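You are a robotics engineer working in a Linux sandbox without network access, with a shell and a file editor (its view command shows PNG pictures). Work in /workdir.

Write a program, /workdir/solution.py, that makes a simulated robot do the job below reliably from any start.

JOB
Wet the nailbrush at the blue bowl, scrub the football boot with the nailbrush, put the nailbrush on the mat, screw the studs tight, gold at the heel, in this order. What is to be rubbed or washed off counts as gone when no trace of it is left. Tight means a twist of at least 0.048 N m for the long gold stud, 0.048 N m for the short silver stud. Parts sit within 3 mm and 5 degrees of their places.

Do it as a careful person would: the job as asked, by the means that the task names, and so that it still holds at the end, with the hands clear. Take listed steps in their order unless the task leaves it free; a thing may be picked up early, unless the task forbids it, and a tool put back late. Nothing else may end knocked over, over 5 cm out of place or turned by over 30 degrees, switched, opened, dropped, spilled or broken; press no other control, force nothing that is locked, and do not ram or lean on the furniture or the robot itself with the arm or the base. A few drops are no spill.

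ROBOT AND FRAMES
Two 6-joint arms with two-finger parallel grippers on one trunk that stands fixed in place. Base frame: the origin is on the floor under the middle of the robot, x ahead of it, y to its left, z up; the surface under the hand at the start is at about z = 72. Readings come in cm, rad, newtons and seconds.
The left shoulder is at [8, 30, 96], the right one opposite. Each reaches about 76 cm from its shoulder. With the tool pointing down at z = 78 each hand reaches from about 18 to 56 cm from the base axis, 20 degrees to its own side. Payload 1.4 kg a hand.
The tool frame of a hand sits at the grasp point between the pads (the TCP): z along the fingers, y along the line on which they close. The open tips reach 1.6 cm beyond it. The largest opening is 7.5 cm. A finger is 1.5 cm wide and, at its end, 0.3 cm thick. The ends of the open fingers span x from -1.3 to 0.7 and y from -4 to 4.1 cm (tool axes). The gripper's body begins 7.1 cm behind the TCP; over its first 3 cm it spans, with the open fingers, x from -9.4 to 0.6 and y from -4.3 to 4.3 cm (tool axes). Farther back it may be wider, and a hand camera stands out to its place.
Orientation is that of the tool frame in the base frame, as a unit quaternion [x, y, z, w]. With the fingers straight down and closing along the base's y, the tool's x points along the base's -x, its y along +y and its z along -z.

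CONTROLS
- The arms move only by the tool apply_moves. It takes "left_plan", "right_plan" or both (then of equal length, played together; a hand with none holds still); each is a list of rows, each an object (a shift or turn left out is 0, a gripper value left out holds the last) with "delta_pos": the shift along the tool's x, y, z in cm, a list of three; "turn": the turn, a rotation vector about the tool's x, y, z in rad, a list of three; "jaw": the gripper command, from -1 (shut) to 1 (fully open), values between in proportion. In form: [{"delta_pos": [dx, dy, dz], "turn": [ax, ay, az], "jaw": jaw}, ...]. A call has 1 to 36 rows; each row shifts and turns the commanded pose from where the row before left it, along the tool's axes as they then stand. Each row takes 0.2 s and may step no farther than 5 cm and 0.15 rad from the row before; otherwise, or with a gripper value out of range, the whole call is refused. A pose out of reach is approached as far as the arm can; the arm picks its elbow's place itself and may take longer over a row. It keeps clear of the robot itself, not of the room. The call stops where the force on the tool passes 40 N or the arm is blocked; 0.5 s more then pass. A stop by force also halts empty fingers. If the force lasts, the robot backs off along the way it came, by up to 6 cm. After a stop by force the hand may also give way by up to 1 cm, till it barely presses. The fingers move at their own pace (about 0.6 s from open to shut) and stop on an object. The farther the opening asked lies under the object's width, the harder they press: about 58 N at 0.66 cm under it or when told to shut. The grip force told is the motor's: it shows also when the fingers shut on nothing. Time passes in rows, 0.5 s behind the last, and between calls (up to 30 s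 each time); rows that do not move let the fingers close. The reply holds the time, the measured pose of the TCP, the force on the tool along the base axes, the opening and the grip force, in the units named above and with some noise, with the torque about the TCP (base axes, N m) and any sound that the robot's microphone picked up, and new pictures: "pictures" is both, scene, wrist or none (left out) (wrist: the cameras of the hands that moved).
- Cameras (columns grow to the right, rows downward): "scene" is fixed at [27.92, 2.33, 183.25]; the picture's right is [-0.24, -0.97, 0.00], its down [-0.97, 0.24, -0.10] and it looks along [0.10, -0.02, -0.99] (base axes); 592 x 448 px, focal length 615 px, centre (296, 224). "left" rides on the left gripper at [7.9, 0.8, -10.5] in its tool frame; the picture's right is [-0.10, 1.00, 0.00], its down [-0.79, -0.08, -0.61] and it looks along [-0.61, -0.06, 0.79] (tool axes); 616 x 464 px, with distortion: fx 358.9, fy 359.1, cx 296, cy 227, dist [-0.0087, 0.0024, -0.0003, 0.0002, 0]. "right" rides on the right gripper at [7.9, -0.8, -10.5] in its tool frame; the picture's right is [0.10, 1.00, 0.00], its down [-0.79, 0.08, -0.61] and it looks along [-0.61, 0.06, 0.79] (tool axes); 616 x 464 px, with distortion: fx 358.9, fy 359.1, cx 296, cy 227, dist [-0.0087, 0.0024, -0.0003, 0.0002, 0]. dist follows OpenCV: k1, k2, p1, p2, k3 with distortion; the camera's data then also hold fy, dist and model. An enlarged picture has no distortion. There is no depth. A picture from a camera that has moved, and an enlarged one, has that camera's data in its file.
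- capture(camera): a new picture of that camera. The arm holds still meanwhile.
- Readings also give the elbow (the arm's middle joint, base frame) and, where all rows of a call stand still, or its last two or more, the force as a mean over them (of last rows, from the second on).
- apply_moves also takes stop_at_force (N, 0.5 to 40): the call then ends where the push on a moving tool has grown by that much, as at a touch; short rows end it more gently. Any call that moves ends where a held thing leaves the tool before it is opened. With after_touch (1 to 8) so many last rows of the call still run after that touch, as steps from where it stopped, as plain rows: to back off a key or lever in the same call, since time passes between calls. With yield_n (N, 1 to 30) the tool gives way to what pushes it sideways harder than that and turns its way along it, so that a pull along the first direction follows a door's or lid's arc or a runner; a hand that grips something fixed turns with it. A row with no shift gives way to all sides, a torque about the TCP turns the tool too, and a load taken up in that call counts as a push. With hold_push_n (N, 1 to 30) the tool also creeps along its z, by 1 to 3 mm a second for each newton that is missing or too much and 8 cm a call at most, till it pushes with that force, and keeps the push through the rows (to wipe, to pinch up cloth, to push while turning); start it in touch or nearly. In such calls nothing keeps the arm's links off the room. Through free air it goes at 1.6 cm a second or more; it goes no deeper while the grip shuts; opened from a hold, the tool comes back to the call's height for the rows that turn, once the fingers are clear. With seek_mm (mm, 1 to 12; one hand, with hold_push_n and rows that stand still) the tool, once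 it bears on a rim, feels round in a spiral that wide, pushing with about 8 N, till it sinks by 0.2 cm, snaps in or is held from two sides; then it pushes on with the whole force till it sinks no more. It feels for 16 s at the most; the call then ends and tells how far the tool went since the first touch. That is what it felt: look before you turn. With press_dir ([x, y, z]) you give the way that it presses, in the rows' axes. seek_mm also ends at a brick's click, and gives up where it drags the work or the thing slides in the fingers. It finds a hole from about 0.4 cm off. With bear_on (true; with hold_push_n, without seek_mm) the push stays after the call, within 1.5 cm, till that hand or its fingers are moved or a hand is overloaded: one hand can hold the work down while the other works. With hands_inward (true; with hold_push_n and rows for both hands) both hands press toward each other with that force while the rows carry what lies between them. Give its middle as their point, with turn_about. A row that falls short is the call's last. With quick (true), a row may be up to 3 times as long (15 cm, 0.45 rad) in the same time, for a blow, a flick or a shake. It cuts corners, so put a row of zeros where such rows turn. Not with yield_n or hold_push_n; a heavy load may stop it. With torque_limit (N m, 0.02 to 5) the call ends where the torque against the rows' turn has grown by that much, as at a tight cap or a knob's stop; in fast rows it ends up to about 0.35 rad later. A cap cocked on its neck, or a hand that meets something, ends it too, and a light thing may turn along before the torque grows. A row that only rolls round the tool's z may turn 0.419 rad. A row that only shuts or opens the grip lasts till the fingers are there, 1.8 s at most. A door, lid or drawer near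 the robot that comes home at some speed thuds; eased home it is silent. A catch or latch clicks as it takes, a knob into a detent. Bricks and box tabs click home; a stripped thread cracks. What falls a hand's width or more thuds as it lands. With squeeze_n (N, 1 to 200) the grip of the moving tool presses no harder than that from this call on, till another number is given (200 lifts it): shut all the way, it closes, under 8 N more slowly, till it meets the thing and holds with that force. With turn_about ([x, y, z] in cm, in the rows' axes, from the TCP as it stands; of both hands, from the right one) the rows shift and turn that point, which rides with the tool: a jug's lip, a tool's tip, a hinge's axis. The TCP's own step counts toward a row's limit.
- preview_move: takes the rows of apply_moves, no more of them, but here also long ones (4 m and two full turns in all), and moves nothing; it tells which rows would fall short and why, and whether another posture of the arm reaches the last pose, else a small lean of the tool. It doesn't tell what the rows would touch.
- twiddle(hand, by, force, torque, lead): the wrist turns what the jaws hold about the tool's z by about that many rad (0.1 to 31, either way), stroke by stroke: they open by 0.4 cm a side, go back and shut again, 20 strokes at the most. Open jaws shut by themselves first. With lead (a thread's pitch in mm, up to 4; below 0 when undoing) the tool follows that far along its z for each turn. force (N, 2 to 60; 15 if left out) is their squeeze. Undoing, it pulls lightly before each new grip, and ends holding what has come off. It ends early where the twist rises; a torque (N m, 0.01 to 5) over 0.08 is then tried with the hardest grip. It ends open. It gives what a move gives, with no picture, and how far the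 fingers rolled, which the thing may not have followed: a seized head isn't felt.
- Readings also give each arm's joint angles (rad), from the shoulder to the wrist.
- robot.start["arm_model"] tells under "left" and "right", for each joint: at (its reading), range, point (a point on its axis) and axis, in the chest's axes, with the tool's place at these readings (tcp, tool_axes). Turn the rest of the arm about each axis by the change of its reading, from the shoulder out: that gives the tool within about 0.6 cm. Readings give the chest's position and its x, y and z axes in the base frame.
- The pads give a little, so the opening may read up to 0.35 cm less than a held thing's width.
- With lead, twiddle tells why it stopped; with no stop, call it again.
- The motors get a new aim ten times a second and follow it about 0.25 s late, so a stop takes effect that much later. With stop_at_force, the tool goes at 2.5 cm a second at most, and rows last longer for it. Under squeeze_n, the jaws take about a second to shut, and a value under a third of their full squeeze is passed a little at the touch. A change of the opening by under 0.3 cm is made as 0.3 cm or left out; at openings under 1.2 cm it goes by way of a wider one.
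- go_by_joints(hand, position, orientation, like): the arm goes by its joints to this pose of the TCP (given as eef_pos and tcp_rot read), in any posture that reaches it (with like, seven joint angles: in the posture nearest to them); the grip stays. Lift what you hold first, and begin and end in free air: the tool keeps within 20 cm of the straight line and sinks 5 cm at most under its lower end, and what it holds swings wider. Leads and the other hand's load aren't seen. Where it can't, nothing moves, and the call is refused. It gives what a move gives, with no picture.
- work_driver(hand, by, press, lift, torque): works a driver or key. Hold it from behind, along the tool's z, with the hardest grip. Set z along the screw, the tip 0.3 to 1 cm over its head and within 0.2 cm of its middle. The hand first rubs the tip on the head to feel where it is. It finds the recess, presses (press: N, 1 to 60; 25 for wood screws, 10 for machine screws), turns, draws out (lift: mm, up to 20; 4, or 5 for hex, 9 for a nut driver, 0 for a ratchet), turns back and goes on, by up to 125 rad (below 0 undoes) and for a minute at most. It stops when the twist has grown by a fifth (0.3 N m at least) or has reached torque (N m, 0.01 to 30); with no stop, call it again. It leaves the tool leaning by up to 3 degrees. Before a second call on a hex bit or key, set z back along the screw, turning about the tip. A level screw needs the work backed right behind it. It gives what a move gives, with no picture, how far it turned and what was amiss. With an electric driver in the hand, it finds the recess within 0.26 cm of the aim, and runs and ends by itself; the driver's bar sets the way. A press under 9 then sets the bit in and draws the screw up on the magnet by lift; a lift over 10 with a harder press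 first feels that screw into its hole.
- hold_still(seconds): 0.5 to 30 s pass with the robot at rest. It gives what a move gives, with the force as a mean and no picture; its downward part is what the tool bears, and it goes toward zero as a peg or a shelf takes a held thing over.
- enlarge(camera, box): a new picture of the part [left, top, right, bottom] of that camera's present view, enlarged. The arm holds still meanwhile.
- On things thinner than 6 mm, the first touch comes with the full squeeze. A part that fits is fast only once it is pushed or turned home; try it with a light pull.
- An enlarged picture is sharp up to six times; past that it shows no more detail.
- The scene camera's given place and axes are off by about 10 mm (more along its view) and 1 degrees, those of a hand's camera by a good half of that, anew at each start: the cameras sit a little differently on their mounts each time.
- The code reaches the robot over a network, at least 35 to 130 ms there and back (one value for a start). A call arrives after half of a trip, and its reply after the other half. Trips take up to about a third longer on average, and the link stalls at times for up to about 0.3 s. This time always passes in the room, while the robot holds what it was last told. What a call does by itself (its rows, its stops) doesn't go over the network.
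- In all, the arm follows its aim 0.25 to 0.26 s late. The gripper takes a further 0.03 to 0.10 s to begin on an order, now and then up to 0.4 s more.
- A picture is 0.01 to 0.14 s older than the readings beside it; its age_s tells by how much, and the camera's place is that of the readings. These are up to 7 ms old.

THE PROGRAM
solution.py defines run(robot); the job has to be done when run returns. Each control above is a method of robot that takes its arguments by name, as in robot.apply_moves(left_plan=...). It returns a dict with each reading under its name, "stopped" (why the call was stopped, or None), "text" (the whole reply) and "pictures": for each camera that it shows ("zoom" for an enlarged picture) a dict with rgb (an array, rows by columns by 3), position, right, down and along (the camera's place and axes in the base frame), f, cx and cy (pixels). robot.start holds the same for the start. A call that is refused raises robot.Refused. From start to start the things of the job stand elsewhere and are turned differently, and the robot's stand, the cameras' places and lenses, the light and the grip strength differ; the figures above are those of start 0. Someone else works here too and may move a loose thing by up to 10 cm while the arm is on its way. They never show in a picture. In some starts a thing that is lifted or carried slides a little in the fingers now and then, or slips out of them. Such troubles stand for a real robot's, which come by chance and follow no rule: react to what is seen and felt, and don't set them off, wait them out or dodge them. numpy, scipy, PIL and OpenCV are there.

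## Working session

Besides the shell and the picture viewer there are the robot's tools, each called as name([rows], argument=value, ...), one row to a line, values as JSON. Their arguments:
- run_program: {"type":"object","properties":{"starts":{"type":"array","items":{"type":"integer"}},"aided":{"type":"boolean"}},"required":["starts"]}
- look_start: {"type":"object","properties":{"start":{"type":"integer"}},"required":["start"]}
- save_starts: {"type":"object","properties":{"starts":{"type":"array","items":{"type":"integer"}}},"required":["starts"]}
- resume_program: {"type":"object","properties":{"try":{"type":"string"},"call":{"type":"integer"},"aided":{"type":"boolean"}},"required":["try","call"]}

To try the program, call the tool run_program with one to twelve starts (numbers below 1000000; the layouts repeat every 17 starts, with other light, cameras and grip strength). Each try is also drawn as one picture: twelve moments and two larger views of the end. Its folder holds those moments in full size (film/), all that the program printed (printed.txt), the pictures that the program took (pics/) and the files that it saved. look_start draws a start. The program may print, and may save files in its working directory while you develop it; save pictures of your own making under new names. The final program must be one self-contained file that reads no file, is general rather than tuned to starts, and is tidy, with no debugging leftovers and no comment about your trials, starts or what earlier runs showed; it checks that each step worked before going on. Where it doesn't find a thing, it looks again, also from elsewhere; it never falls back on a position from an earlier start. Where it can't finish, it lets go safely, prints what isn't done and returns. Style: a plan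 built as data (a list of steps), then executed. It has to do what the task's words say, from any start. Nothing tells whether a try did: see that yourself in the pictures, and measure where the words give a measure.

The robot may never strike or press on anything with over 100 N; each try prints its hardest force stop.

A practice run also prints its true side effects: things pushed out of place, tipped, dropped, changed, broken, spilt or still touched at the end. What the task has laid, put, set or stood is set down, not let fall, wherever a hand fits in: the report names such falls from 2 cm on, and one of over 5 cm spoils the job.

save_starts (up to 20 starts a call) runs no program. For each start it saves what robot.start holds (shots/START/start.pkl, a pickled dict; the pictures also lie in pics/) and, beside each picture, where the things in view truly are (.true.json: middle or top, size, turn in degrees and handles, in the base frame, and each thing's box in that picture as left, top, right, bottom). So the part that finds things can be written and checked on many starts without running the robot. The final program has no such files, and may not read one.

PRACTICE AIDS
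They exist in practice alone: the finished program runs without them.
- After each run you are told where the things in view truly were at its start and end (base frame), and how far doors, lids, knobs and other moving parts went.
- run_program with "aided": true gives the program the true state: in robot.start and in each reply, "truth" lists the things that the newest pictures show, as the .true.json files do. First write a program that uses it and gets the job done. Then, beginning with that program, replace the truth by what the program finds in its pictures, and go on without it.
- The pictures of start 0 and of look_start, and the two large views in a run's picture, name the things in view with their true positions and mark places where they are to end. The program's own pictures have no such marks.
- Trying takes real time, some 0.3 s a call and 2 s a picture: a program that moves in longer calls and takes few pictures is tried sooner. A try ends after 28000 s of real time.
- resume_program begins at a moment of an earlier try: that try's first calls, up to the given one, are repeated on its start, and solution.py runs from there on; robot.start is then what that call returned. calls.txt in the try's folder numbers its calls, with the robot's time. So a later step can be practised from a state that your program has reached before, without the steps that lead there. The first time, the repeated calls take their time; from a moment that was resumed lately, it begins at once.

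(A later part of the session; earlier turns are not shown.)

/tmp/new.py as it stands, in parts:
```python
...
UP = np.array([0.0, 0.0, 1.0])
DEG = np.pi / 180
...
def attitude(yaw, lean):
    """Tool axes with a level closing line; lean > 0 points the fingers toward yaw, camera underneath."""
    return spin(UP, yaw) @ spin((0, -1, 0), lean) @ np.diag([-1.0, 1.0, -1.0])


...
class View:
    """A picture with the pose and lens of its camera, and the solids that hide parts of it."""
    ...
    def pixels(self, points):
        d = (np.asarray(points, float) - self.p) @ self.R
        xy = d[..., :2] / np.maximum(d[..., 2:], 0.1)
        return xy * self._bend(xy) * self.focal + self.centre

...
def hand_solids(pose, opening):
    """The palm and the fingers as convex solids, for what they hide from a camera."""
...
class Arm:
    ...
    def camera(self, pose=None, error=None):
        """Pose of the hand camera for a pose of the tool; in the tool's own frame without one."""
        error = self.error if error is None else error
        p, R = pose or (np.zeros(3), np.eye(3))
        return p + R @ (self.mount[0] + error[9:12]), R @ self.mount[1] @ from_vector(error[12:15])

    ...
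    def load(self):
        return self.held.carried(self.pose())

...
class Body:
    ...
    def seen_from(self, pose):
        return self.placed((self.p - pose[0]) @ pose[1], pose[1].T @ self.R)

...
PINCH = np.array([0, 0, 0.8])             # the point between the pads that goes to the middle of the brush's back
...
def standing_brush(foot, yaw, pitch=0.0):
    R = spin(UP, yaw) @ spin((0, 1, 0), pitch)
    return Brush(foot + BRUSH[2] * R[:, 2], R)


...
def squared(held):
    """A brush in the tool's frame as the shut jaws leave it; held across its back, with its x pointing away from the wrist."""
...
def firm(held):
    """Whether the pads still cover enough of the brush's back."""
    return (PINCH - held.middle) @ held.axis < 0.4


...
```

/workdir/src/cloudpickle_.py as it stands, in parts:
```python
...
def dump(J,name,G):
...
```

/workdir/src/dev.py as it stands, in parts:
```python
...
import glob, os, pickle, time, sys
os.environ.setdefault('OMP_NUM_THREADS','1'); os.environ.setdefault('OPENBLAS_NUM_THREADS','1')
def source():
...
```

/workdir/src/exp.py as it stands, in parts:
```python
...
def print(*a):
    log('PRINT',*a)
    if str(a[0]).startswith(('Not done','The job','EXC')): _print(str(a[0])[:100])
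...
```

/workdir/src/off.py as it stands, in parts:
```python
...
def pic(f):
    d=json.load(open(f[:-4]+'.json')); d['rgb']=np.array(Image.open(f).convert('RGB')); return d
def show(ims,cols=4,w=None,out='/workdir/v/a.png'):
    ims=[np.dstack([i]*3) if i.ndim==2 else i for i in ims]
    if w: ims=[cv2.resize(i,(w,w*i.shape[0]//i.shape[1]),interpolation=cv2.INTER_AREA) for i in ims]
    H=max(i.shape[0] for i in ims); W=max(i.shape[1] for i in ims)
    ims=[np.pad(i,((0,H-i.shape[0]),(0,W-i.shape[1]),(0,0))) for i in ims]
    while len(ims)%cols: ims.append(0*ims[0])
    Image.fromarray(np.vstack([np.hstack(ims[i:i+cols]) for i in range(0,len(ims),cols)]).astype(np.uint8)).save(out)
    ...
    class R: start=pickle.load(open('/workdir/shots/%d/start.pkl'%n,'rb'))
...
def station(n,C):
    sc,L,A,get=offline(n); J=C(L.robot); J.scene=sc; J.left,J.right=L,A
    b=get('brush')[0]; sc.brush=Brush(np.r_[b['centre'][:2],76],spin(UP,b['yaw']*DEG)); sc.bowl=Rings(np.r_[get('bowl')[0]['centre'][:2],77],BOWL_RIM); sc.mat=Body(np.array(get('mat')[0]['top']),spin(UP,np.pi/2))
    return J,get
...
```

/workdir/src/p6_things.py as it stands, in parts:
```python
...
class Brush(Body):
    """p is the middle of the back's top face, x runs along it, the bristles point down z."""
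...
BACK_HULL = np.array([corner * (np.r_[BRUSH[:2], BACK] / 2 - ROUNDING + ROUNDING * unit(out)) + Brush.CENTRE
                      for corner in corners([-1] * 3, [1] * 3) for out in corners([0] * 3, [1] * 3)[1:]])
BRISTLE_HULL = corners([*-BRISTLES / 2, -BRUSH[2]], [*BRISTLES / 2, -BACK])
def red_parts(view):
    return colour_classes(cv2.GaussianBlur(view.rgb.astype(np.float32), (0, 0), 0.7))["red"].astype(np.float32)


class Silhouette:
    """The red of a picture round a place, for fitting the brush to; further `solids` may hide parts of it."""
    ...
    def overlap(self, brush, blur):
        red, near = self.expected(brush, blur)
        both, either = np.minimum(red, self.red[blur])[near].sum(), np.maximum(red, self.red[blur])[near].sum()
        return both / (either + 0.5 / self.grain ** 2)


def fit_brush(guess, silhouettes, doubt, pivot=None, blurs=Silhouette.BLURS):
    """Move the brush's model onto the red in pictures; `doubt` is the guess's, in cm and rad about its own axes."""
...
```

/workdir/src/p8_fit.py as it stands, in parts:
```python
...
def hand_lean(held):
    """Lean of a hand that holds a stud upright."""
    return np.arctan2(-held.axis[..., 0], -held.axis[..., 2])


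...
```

View /workdir/v/a.png

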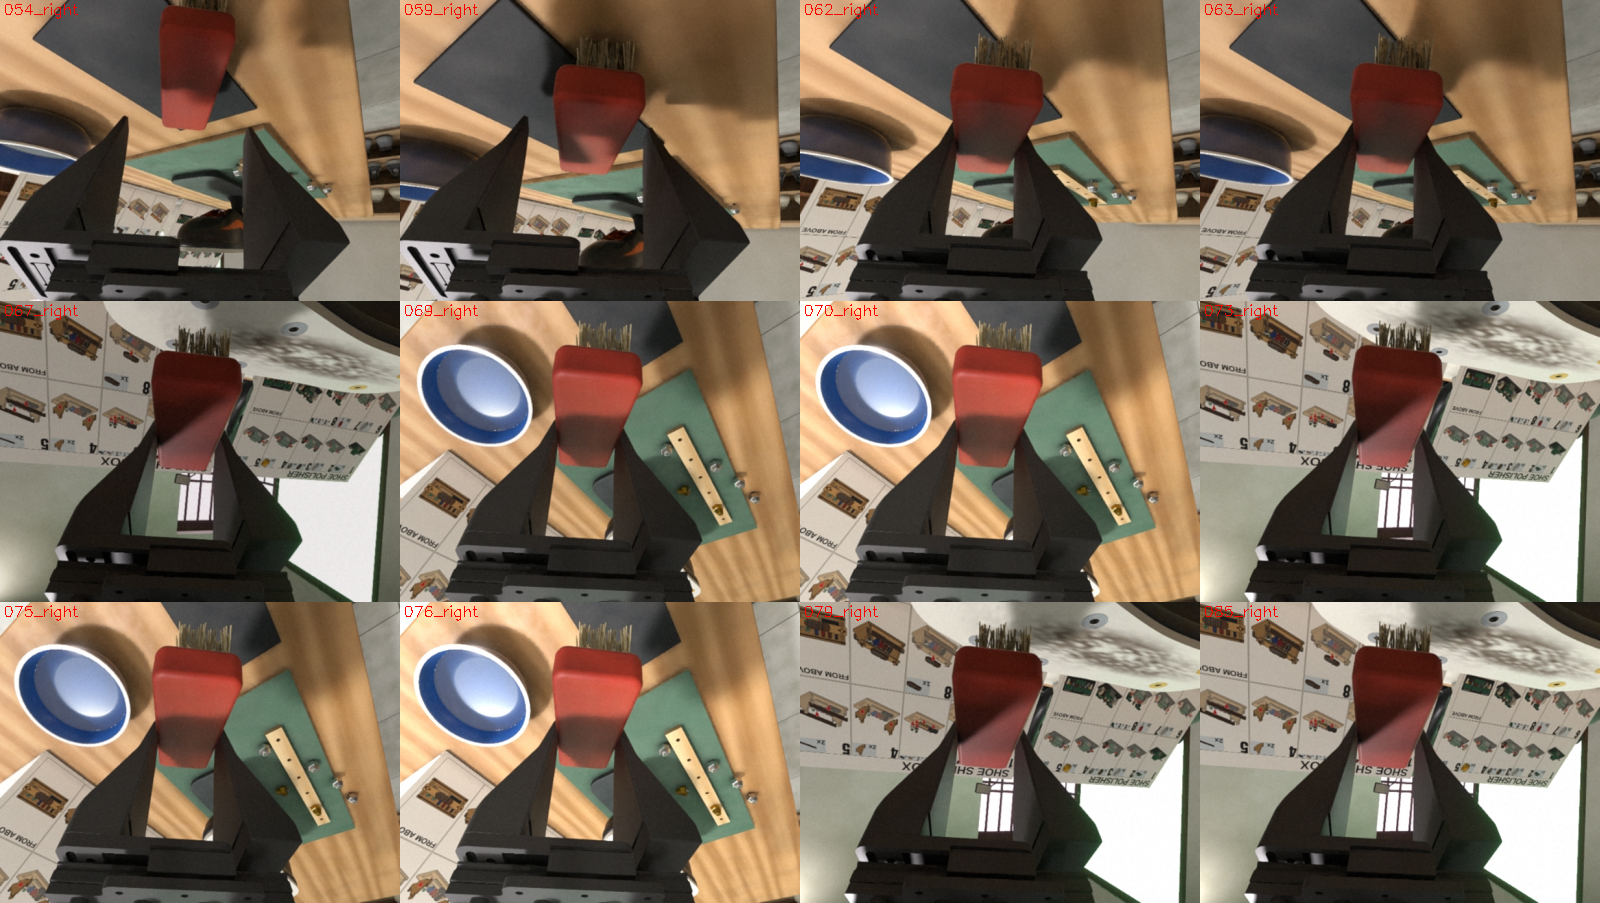

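```bash
cd /tmp; grep -n "^def colour_classes" -A22 /workdir/src/*.py; sed -n 1,24p /workdir/src/p6_things.py; cat > /tmp/b203.py <<'E'
exec(open('/workdir/src/off.py').read())
import builtins; print=builtins.print
np.set_printoptions(precision=2,suppress=True,linewidth=160)
J,get=station(16,Worker); A=J.right
def toolview(f,opening=3.5):
    return View(pic(f),A.camera(),hand_solids((np.zeros(3),np.eye(3)),opening))
def held0(lean,shift=0):
    b=standing_brush(np.zeros(3),0.); R=attitude(0,lean*DEG); return squared(b.seen_from((b.middle-0.15*UP+shift*b.R[:,0]-R@PINCH,R)))
def over(v,b):
    im=(255*(v.rgb/255)**.7).astype(np.uint8).copy(); m=red_parts(v).astype(np.uint8)
    cv2.drawContours(im,cv2.findContours(m,cv2.RETR_LIST,cv2.CHAIN_APPROX_NONE)[0],-1,(255,255,0),1)
    for H,c in((BACK_HULL,(0,255,255)),(BRISTLE_HULL,(0,0,255))):
        cv2.polylines(im,[cv2.convexHull((16*v.pixels(b.p+H@b.R.T).clip(-2000,2000)).astype(np.int32))],True,c,1,cv2.LINE_AA,4)
    return im[0:330,170:450]
def feel(v,guess):
    closing=abs(guess.R[1])>0.7
    sil=[Silhouette(v,guess.middle,radius=12)]
    doubts=[np.r_[np.where(closing,0.02,slide),np.where(closing,0.1,0.003)] for slide in (0.005,0.3)]
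    seen,slid=(fit_brush(guess,sil,d,PINCH) for d in doubts)
    return seen,slid
if __name__=='__main__':
  ims=[]; h=held0(31)
  for n in (62,63,67,69,70,73,75,76,79,81):
    v=toolview('/workdir/runs/046_start203/pics/%03d_right.png'%n)
    seen,slid=feel(v,h); s=slid if slid.score>seen.score+.02 else seen
    print(n,'%.2f %.2f'%(seen.score,slid.score),'lean %.0f %.0f'%(hand_lean(seen)/DEG,hand_lean(slid)/DEG),s.middle,firm(squared(s)))
    if s.score>.5: h=squared(s)
    ims.append(over(v,s))
  show(ims,5)
E
python3 /tmp/b203.py
```

```text
/workdir/src/p6_things.py:158:def colour_classes(rgb):
/workdir/src/p6_things.py-159-    red, green, blue = np.moveaxis(rgb + 6, -1, 0)
/workdir/src/p6_things.py-160-    value, least = rgb.max(-1), rgb.min(-1)
/workdir/src/p6_things.py-161-    bright = np.percentile(value, 90)
/workdir/src/p6_things.py-162-    reddish, bluish = np.log(red / green), np.log(blue / green)
/workdir/src/p6_things.py-163-    classes = {"red": (reddish + 0.8 * bluish > 0.31) & (bluish + 0.17 * reddish < 0.125),
/workdir/src/p6_things.py-164-               "blue": (blue > 1.2 * red) & (blue > 1.05 * green),
/workdir/src/p6_things.py-165-               "green": (green > 1.13 * red) & (green > blue),
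/workdir/src/p6_things.py-166-               "white": (least > 0.72 * value) & (value > 0.62 * bright),
/workdir/src/p6_things.py-167-               "dark": (least > 0.6 * value) & (value < 0.5 * bright)}
/workdir/src/p6_things.py-168-    classes["dark or red"] = classes["dark"] | classes["red"]
/workdir/src/p6_things.py-169-    classes["water"] = classes["blue"] | classes["white"]
/workdir/src/p6_things.py-170-    return {**classes, **{"not " + name: ~found for name, found in classes.items()}}
/workdir/src/p6_things.py-171-
/workdir/src/p6_things.py-172-
/workdir/src/p6_things.py-173-# A thing's height over the table, its outline, its symmetry, and the colours at distances from that outline.
/workdir/src/p6_things.py-174-LOOKS = {
/workdir/src/p6_things.py-175-    "boot": (-TABLE, sole_distance, 360, [("white", -2, -0.3), ("not white", 0.7, 2.5), ("green", 2, 12, 0.15)]),
/workdir/src/p6_things.py-176-    "bowl": (BOWL_HEIGHT, lambda x, y: np.hypot(x, y) - 6.6, 1,
/workdir/src/p6_things.py-177-             [("water", -9, -0.6, 0.6), ("blue", -2.2, -0.6, 0.5), ("white", -0.25, 0.25, 0.7), ("not water", 0.8, 2.5)]),
/workdir/src/p6_things.py-178-    "brush": (BRUSH[2] - 0.4, rectangle(BRUSH), 180, [("red", -9, -0.2), ("not red", 0.7, 2.5)]),
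/workdir/src/p6_things.py-179-    "mat": (MAT_HEIGHT, rectangle(MAT), 180, [("dark or red", -9, -0.2), ("not dark", 0.3, 2.0)]),
/workdir/src/p6_things.py-180-}


# ---------------------------------------------------------------- finding the boot, the bowl, the brush and the mat

BRUSH = np.array([10.5, 3.8, 3.7])
BACK, ROUNDING = 1.8, 0.35                # of the brush's red back
BRISTLES = np.array([9.4, 2.6])
BOWL_RIM, BOWL_HEIGHT = (6.35, 6.85), 5.0
MAT, MAT_HEIGHT = np.array([17.0, 10.0]), 0.3
TABLE_HEIGHT = 72.0                       # as the robot's description gives it


class Brush(Body):
    """p is the middle of the back's top face, x runs along it, the bristles point down z."""

    CENTRE = np.array([0, 0, -BACK / 2])

    @property
    def foot(self):
        return self.p - BRUSH[2] * self.axis

    def solid(self, pad=0.0):
        return block((self.p, self.R), -BRUSH * [0.5, 0.5, 1] - pad, BRUSH * [0.5, 0.5, 0] + pad)

62 0.68 0.81 lean 29 52 [ 1.12 -0.03  2.05] False
63 0.81 0.82 lean 52 53 [ 1.12 -0.03  2.04] False
67 0.77 0.93 lean 39 28 [ 0.08 -0.04  1.85] False
69 0.70 0.83 lean 26 49 [ 1.46 -0.03  2.71] False
70 0.82 0.83 lean 49 50 [ 1.47 -0.04  2.7 ] False
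73 0.76 0.93 lean 16 27 [ 0.22 -0.04  2.12] False
75 0.74 0.83 lean 28 49 [ 1.48 -0.03  2.75] False
76 0.83 0.84 lean 50 50 [ 1.49 -0.04  2.74] False
79 0.76 0.93 lean 16 27 [ 0.23 -0.04  2.14] False
81 0.74 0.83 lean 28 49 [ 1.48 -0.03  2.75] False
```

View /workdir/v/a.png

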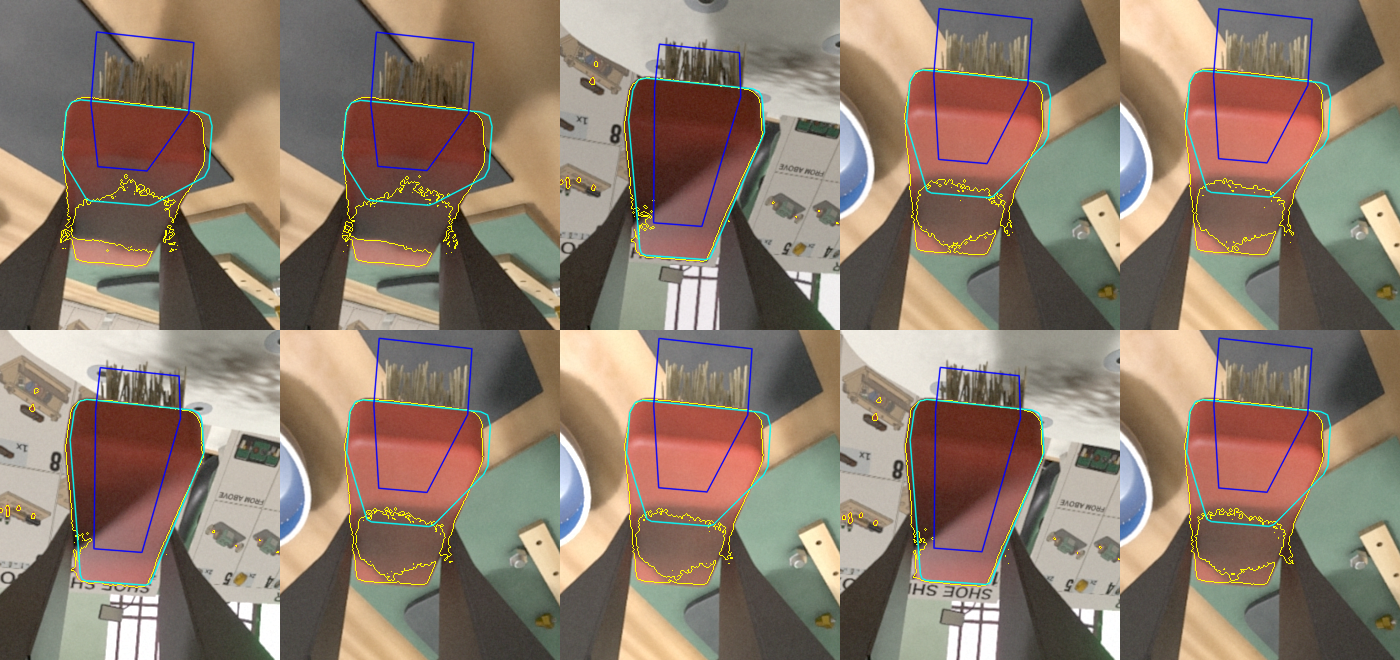

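```bash
cd /tmp; nproc; cat > /tmp/inhand.py <<'E'
import os; os.environ['OMP_NUM_THREADS']=os.environ['OPENBLAS_NUM_THREADS']='1'
exec(open('/tmp/b203.py').read().split("if __name__")[0])
cv2.setNumThreads(1)
def tv(f):
    arm=J.left if f.endswith('left.png') else J.right
    return View(pic(f),arm.camera(),hand_solids((np.zeros(3),np.eye(3)),3.5))
def scan(run):
    out=[]
    for f in sorted(glob.glob(run+'/pics/*_left.png')+glob.glob(run+'/pics/*_right.png'),key=lambda f:int(f.split('/')[-1].split('_')[0])):
        n=int(f.split('/')[-1].split('_')[0])
        if n>330 or n<40: continue
        v=tv(f); red=red_parts(v)
        if red[60:260,240:370].mean()<.3: continue
        px=v.pixels(np.array([[0.2,s*y,z] for s in (1,-1) for y,z in ((2.15,0.3),(2.3,-1),(2.4,-2.2))])).astype(int)
        if v.rgb[px[:,1],px[:,0]].max(1).max()>95 or red[px[:,1],px[:,0]].any(): continue
        starts=[held0(l,s) for l in range(10,61,10) for s in (0,-1.5,-3,-4)]
        sil=Silhouette(v,starts[8].middle,radius=12)
        g=max(starts,key=lambda b:sil.overlap(b,.6))
        for _ in range(2): g=feel(v,squared(g))[1]
        out.append((f,n,g.score,g.p,g.R))
    return out
if __name__=='__main__':
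    import multiprocessing as mp
    runs=[r for k in ('037','040','042','046') for r in sorted(glob.glob('/workdir/runs/%s_start*'%k))]
    with mp.Pool(os.cpu_count()) as p: res=p.map(scan,runs,1)
    pickle.dump(res,open('/tmp/inhand.pkl','wb'))
    for r,o in zip(runs,res):
        print(r[-12:],' '.join('%s%d:%.0f/%.0f'%(f[-5].replace('t','')+f.split('_')[-1][0],n,hand_lean(Brush(p,R))/DEG,100*s) for f,n,s,p,R in o)[:330])
E
time timeout 500 python3 /tmp/inhand.py
```

```text
2
037_start165 
037_start166 
037_start167 
037_start168 r83:52/79
037_start169 r56:31/79 r57:31/79 r59:30/94 r62:30/93 r68:30/93 r69:30/93 r72:31/95
037_start170 
037_start171 
037_start172 
037_start173 
037_start174 l98:39/92 l105:39/94 l106:39/94 l177:40/93 l188:40/92 l195:40/93 l198:40/92 l208:40/93 l209:40/93 l211:40/94 l213:40/94
037_start175 r78:55/79
037_start176 
040_start177 r86:42/81 l113:40/79 l114:40/79 l160:51/79
040_start178 r59:31/93 r60:31/93 r62:31/93 r64:32/93 r70:32/93 r71:32/93 r73:31/94
040_start179 
040_start180 
040_start181 r75:35/95 r78:34/95
040_start182 
040_start183 
040_start184 
040_start185 r90:36/78
040_start186 
040_start187 
040_start192 r60:30/91 r61:30/91 r63:30/92 r65:30/92 r73:30/92 r74:30/92 r77:30/83
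042_start188 
042_start189 
042_start190 
042_start191 
042_start193 
042_start194 r76:64/81
042_start195 l144:54/76
042_start196 
042_start197 
042_start198 l117:38/94 l127:38/95 l130:36/94 l131:36/94 l133:35/96 l158:34/94 l169:34/93 l175:34/94 l177:34/93 l187:34/94 l188:34/94 l190:35/95 l193:34/87
042_start199 
042_start200 
046_start201 
046_start202 
046_start203 r62:53/82 r63:53/82 r67:27/93 r69:50/83 r70:50/83 r73:27/93 r75:50/83 r76:50/84 r79:27/93 r81:50/83 r82:50/83 r85:27/93 r87:50/83 r88:50/83 r91:27/94 r93:50/84 r94:50/84 r97:27/93 r99:50/83 r100:50/83 r102:27/93 r105:49/84 r106:49/83 r108:27/93 r110:49/83 r111:49/84 r114:27/93 r116:49/83 r117:49/83 r119:27/93 r120:27/93 r123:28/
046_start204 
046_start205 
046_start206 
046_start207 
046_start208 
046_start209 
046_start210 
046_start211 r69:41/90 r72:41/87 r74:40/87 r82:41/86 r83:41/85 r86:58/78 l110:35/85 l111:35/85 l113:35/89 l124:35/89 l132:33/90 l142:33/89 l143:33/90 l146:33/92 l148:33/91
046_start212 l141:37/82 l151:37/82 l164:37/82 l174:37/82 l186:37/82 l196:37/82 l206:36/83 l208:36/83 l232:42/81 l242:42/81 l262:41/81 l266:40/74
real	0m57.775s
user	1m36.832s
sys	0m9.437s
```

```bash
cd /tmp; python3 - <<'E'
s=open('/tmp/inhand.py').read()
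s=s.replace("        if v.rgb[px[:,1],px[:,0]].max(1).max()>95 or red[px[:,1],px[:,0]].any(): continue\n","")
s=s.replace("mean()<.3","mean()<.2").replace("        out.append((f,n","        if g.score>.6 and (PINCH-g.middle)@g.axis<1.3: out.append((f,n")
s=s.replace("f[-5].replace('t','')+","").replace("[:330])","[:250])").replace("('037','040','042','046')","('040','042','046')")
open('/tmp/inhand.py','w').write(s)
E
time timeout 550 python3 /tmp/inhand.py
```

```text
040_start177 r66:41/87 r68:40/77 r72:40/87 r73:40/87 r75:40/84 r77:40/83 r85:42/80 r86:42/81 r89:56/75 l107:40/93 l109:40/88 l113:40/79 l114:40/79 l116:40/85 l127:40/85 l137:41/88 l139:40/85 l150:40/85 l160:51/79 l162:54/77 l172:54/84 l177:52/84 l179:54/85 l189:5
040_start178 r53:31/93 r55:30/93 r59:31/93 r60:31/93 r62:31/93 r64:32/93 r70:32/93 r71:32/93 r73:31/94 l94:39/87 l96:39/83 l100:39/82 l101:39/82 l103:39/83 l115:40/82 l125:40/86 l127:40/82 l138:41/82 l139:41/81 l141:46/83 l143:53/78
040_start179 r55:51/90 r57:57/88 r61:57/86 r62:57/86 r64:57/85 r67:57/86 r74:57/86 r75:57/86 r78:57/87 l97:41/89 l99:40/93 l103:40/84 l104:40/83 l106:40/90 l118:40/90 l123:41/82 l125:41/90 l136:41/90 l137:41/90 l139:41/93 l141:41/79
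040_start180 r55:45/93 r57:46/94 r61:46/90 r62:46/90 r65:47/85 r67:47/85 r73:47/85 r74:47/84 r77:48/85 l98:53/76 l100:48/81 l104:48/81 l105:48/82 l107:49/80 l118:50/80 l126:48/81 l128:49/80 l139:48/81 l140:48/81 l142:48/82 r160:46/88 r162:46/89 r165:49/84 r166:49
040_start181 r55:31/96 r57:30/96 r61:30/95 r62:30/95 r64:30/96 r66:30/95 r74:35/95 r75:35/95 r78:34/95 l97:34/88 l100:35/90 l103:34/85 l104:34/85 l106:34/86 l118:34/85 l123:34/87 l125:34/86 l136:34/86 l137:34/86 l140:34/86 l142:34/85
040_start182 r53:50/92 r55:48/89 r59:48/90 r60:48/90 r63:48/90 r65:48/90 r72:48/90 r73:48/90 r76:48/90 l95:43/83 l98:42/88 l101:61/82 l102:61/82 l104:62/79 l116:61/83 l126:60/84 l128:61/83 l139:60/84 l142:61/85 l144:60/84 l155:60/85 l156:60/85 l158:60/88 l160:60/
040_start183 r56:34/74 r58:33/69 r62:34/76 r63:34/76 r65:33/76 r68:33/75 r75:33/75 r76:33/76 r79:34/75 l99:38/93 l101:40/91 l104:40/88 l105:40/88 l108:41/86 l119:41/86 l125:42/87 l127:41/86 l138:42/86 l139:42/85 l141:42/87 l143:41/87
040_start184 r53:45/74 r55:47/71 r58:46/82 r59:46/82 r62:45/83 r64:45/84 r71:45/84 r72:45/84 r75:47/80 l94:39/93 l97:39/94 l100:39/90 l101:39/90 l103:39/91 l114:39/92 l122:40/91 l124:40/92 l135:40/92 l136:40/91 l138:40/94 l140:40/88
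040_start185 r68:37/88 r70:37/86 r73:36/93 r74:36/93 r77:35/92 r79:35/91 r86:36/91 r87:36/91 r90:36/78 l109:40/92 l111:40/89 l115:41/82 l116:41/82 l118:41/84 l129:40/83 l139:40/86 l141:40/83 l152:39/83 l162:43/79 l164:40/83 l174:39/83 l184:52/78 l186:39/85 l202:3
040_start186 r73:32/81 r75:34/75 r82:33/77 r85:33/86 r86:33/86 r88:32/83 r91:32/83 r98:32/83 r99:32/83 r102:32/87 l120:31/83 l122:31/81 l126:32/93 l127:32/92 l129:33/91 l140:33/91 l147:31/93 l150:32/92 l160:32/92 l161:32/92 l163:32/93 l166:32/91
040_start187 r51:39/74 r53:37/86 r57:37/83 r58:37/83 r60:37/82 r63:37/82 r70:37/82 r71:37/82 r74:37/81 l93:38/70 l96:41/68 l99:41/65 l100:41/65 l102:41/63 l114:41/61 l119:41/64 l121:41/61 l132:40/61 l133:40/61 l135:41/65
040_start192 r54:31/93 r56:30/94 r60:30/91 r61:30/91 r63:30/92 r65:30/92 r73:30/92 r74:30/92 r77:30/83 l97:42/80 l99:42/86 l102:50/78 l103:50/78 l106:42/84 l118:42/84 l128:51/79 l130:42/85 l141:42/85 l146:43/85 l148:42/85 l159:42/85 l160:42/85 l162:45/86 l164:42/
042_start188 r55:40/96 r57:40/95 r80:39/85 r82:42/88 r85:41/92 r86:41/92 r89:41/92 r91:40/92 r98:41/92 r99:41/92 r102:41/88 l120:40/93 l122:40/92 l125:40/84 l126:40/84 l129:40/86 l140:40/86 l150:41/90 l152:40/86 l162:40/86 l168:41/88 l170:40/86 l180:40/86 l181:40
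042_start189 r56:50/91 r58:59/92 r62:60/91 r63:60/92 r66:60/92 r68:60/92 r75:59/92 r76:59/92 r79:60/92 l98:36/83 l101:37/82 l104:37/85 l105:37/85 l108:37/83 l119:37/83 l124:37/84 l127:37/83 l137:37/83 l138:37/83 l141:38/85 l143:37/86
042_start190 r56:41/94 r58:42/93 r62:42/91 r63:42/91 r65:42/89 r68:42/90 r74:42/90 r75:42/90 r78:41/87 l97:33/81 l100:34/81 l103:35/80 l104:35/80 l106:34/80 l117:35/79 l127:35/82 l129:35/80 l140:36/79 l141:36/79 l143:36/81 l145:35/80
042_start191 r55:44/86 r57:45/88 r61:47/74 r62:47/74 r64:45/81 r66:45/81 r74:46/81 r75:46/81 r78:45/81 l98:39/85 l100:39/95 l103:39/93 l104:39/91 l107:40/91 l118:40/91 l126:40/93 l128:40/91 l139:40/91 l140:40/91 l142:37/94 l144:36/94
042_start193 r66:41/79 r68:39/83 r72:39/80 r73:39/80 r76:39/80 r78:39/80 r85:39/80 r86:39/80 r89:40/82 l108:32/83 l110:34/95 l113:34/94 l114:34/94 l117:34/93 l128:36/92 l133:36/93 l135:36/92 l146:37/92 l147:37/92 l150:38/93 l152:36/92
042_start194 r53:41/90 r56:41/89 r59:41/94 r60:41/94 r63:39/94 r65:39/93 r72:38/94 r73:38/94 l95:40/81 l97:42/82 l101:51/80 l102:51/80 l104:53/84 l115:50/93 l125:48/94 l128:49/91 l138:46/91 l148:46/93 l151:46/92 r182:45/94 r184:45/91 r187:49/86 r188:49/86 r190:47
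042_start195 r57:29/87 r59:29/87 r63:28/83 r64:28/83 r66:28/83 r69:29/83 r76:29/83 r77:29/83 r80:28/84 l99:41/85 l102:42/87 l105:41/81 l106:41/81 l108:41/85 l120:42/86 l125:43/87 l128:42/86 l138:42/86 l139:43/86 l142:46/85 l144:54/76
042_start196 r58:50/88 r60:59/90 r64:60/91 r65:60/91 r68:60/89 r70:60/90 r76:60/90 r77:60/90 r80:60/91 l102:48/79 l104:58/82 l107:58/84 l108:58/84 l111:58/87 l122:57/88 l127:57/90 l130:57/88 l140:62/88 l141:62/88 l144:62/84 r162:47/92 r164:61/92 r167:61/91 r168:6
042_start197 r55:45/94 r57:45/95 r61:46/91 r62:46/91 r64:45/88 r67:44/89 r74:44/89 r75:44/89 r78:44/84 l99:53/91 l101:51/90 l104:48/93 l105:48/93 l108:48/93 l119:61/91 l124:51/92 l127:51/92 l137:51/92 l138:51/92 l141:51/91 l143:50/90
042_start198 r53:29/93 r55:29/93 r59:29/89 r60:29/89 r62:29/89 r65:29/88 r72:32/89 r73:32/89 r76:32/86 l95:40/92 l98:40/93 l101:40/88 l102:40/88 l104:40/89 l117:38/94 l127:38/95 l130:36/94 l131:36/94 l133:35/96 l150:35/95 l152:35/95 l155:35/95 l156:35/95 l158:34/
042_start199 r52:51/92 r55:59/85 r59:59/83 r60:59/83 r62:46/85 r65:59/83 r72:59/83 r73:59/84 r76:59/83 l96:35/93 l98:35/94 l101:36/86 l102:35/86 l105:35/91 l116:35/91 l124:35/94 l126:36/92 l137:36/92 l138:36/92 l140:36/95 l142:33/96
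042_start200 r55:40/88 r57:40/83 r61:40/93 r62:40/93 r65:40/92 r67:39/92 r73:39/92 r74:39/92 r77:40/93 l97:37/69 l99:37/81 l102:37/72 l104:37/72 l106:37/73 l117:37/73 l122:38/72 l125:38/73 l135:38/73 l136:38/73 l139:39/75 l141:37/72
046_start201 r52:46/86 r54:47/86 r58:48/79 r59:48/79 r62:48/78 r64:48/78 r72:48/77 r73:48/77 r75:50/74 l94:39/91 l97:39/89 l100:39/87 l101:39/87 l103:39/88 l114:40/87 l122:41/87 l124:40/88 l135:40/87 l136:40/87 l138:40/91 l140:40/87
046_start202 r63:40/91 r65:40/92 r68:40/93 r69:40/94 r72:40/93 r74:39/93 r81:40/92 r82:40/92 r85:40/88 l104:40/92 l106:40/94 l110:42/88 l111:42/88 l113:41/89 l124:42/89 l129:42/92 l132:42/89 l142:43/90 l143:43/90 l146:42/93 l148:48/85
046_start203 r57:30/87 r59:31/90 r67:27/93 r73:27/93 r79:27/93 r85:27/93 r91:27/94 r97:27/93 r102:27/93 r108:27/93 r114:27/93 r119:27/93 r120:27/93 r123:28/93 r140:35/86 r142:35/94 r145:34/91 r146:34/91 r148:32/92 r151:32/92
046_start204 r58:40/95 r60:40/94 r64:41/91 r65:41/90 r68:41/89 r70:40/89 r78:41/89 r79:41/89 r81:40/90 l100:43/75 l103:43/77 l106:43/80 l107:43/80 l109:43/78 l120:43/79 l126:44/78 l128:43/79 l139:43/79 l140:43/79 l142:44/80 l144:44/71
046_start205 r63:34/63 r65:37/61 r68:36/71 r70:36/71 r72:34/73 r75:34/72 r81:33/72 r82:33/72 r85:36/65 l104:35/95 l106:35/95 l110:35/86 l111:35/86 l113:35/91 l124:35/91 l132:35/92 l134:35/91 l145:35/90 l146:35/90 l148:35/93 l150:34/92
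046_start206 r57:51/90 r59:47/88 r63:47/80 r64:47/80 r67:47/82 r69:47/82 r76:47/82 r77:47/83 r80:47/83 l99:35/93 l102:35/94 l105:35/91 l106:35/91 l108:36/90 l120:36/90 l125:36/90 l127:36/90 l138:36/90 l139:36/90 l142:37/92 l144:36/93
046_start207 r64:41/92 r67:40/93 r70:41/90 r71:41/90 r74:41/88 r76:40/89 r83:40/89 r84:40/89 r87:40/87 l106:42/86 l108:41/89 l112:41/89 l113:41/89 l115:41/89 l126:40/89 l134:41/90 l136:40/90 l147:41/90 l148:41/90 l150:42/91 l152:40/92
046_start208 r56:47/83 r58:47/89 r62:47/89 r63:46/89 r65:47/89 r67:47/89 r75:47/89 r76:47/89 r79:47/90 l98:39/85 l101:40/87 l104:40/85 l105:40/85 l108:40/84 l119:40/84 l125:40/85 l127:40/84 l138:40/84 l139:40/84 l141:40/86 l143:40/84
046_start209 r60:29/91 r62:30/93 r66:30/90 r67:30/90 r69:29/90 r72:29/90 r78:29/90 r79:29/90 r82:30/82 l101:39/73 l104:38/77 l107:39/71 l108:39/71 l110:39/76 l121:39/76 l131:39/78 l134:39/76 l144:39/77 l145:39/77 l148:39/78 l150:38/79
046_start210 r56:37/94 r58:36/88 r62:36/91 r63:36/91 r65:35/91 r68:35/91 r75:35/90 r76:35/90 r79:36/93 l99:34/95 l101:34/89 l104:34/93 l105:34/92 l108:34/93 l119:35/93 l127:35/89 l129:35/93 l140:36/92 l141:36/92 l143:36/94 l145:36/92
046_start211 r63:40/84 r65:41/88 r69:41/90 r70:41/90 r72:41/87 r74:40/87 r82:41/86 r83:41/85 l104:35/95 l106:35/95 l110:35/85 l111:35/85 l113:35/89 l124:35/89 l129:35/92 l132:33/90 l142:33/89 l143:33/90 l146:33/92 l148:33/91
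046_start212 r65:29/95 r67:29/91 r71:29/89 r72:29/89 r74:29/88 r76:30/89 r84:30/89 r85:30/88 r88:29/90 l108:42/84 l110:43/80 l113:43/73 l114:43/73 l116:43/78 l128:41/81 l138:40/84 l141:37/82 l151:37/82 l161:37/84 l164:37/82 l174:37/82 l184:37/83 l186:37/82 l196:3
real	2m39.463s
user	4m46.316s
sys	0m20.637s
```

```bash
cd /tmp; cat > /tmp/ih2.py <<'E'
exec(open('/tmp/inhand.py').read().split("if __name__")[0])
res=pickle.load(open('/tmp/inhand.pkl','rb')); ALL={(f.split('/')[3],n):(f,s,Brush(p,R)) for o in res for f,n,s,p,R in o}
if __name__=='__main__':
  ims=[]
  for r,n in [('040_start177',160),('040_start177',162),('040_start182',98),('040_start182',101),('040_start185',184),('040_start192',102),('040_start192',128),('042_start197',119),('042_start199',62),('042_start199',65),('042_start194',101),('040_start187',114),('046_start205',65),('040_start183',58),('046_start209',107),('042_start200',104),('042_start196',104),('042_start189',62)]:
    f,s,b=ALL[r,n]; im=over(tv(f),b).copy(); cv2.putText(im,'%s %d %.0f'%(r[-3:],n,hand_lean(b)/DEG),(2,14),0,.5,(0,255,0),2); ims.append(im)
  show(ims,6)
  for f,box in (('062',(205,235,275,335)),('069',(200,225,275,335))):
    v=tv('/workdir/runs/046_start203/pics/%s_right.png'%f); c=v.rgb[box[0]:box[1],box[2]:box[3]].reshape(-1,3).astype(float); print(c.mean(0),c.std(0),np.percentile(v.rgb.max(-1),90))
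E
python3 /tmp/ih2.py
```

```text
Traceback (most recent call last):
  File "/tmp/ih2.py", line 1, in <module>
    exec(open('/tmp/inhand.py').read().split("if __name__")[0])
    ~~~~^^^^^^^^^^^^^^^^^^^^^^^^^^^^^^^^^^^^^^^^^^^^^^^^^^^^^^^
  File "<string>", line 2
    exec(open('/tmp/b203.py').read().split("
                                           ^
SyntaxError: unterminated string literal (detected at line 2)
```

View /workdir/v/a.png

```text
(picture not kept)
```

```bash
cd /tmp; sed -i '1s/.*/exec(open("\/tmp\/inhand.py").read().rsplit("\\nif __name__",1)[0])/' /tmp/ih2.py; python3 /tmp/ih2.py
```

```text
[62.14 47.23 40.14] [3.81 3.55 3.33] 209.0
[78.77 51.8  42.41] [7.37 6.19 5.29] 218.0
```

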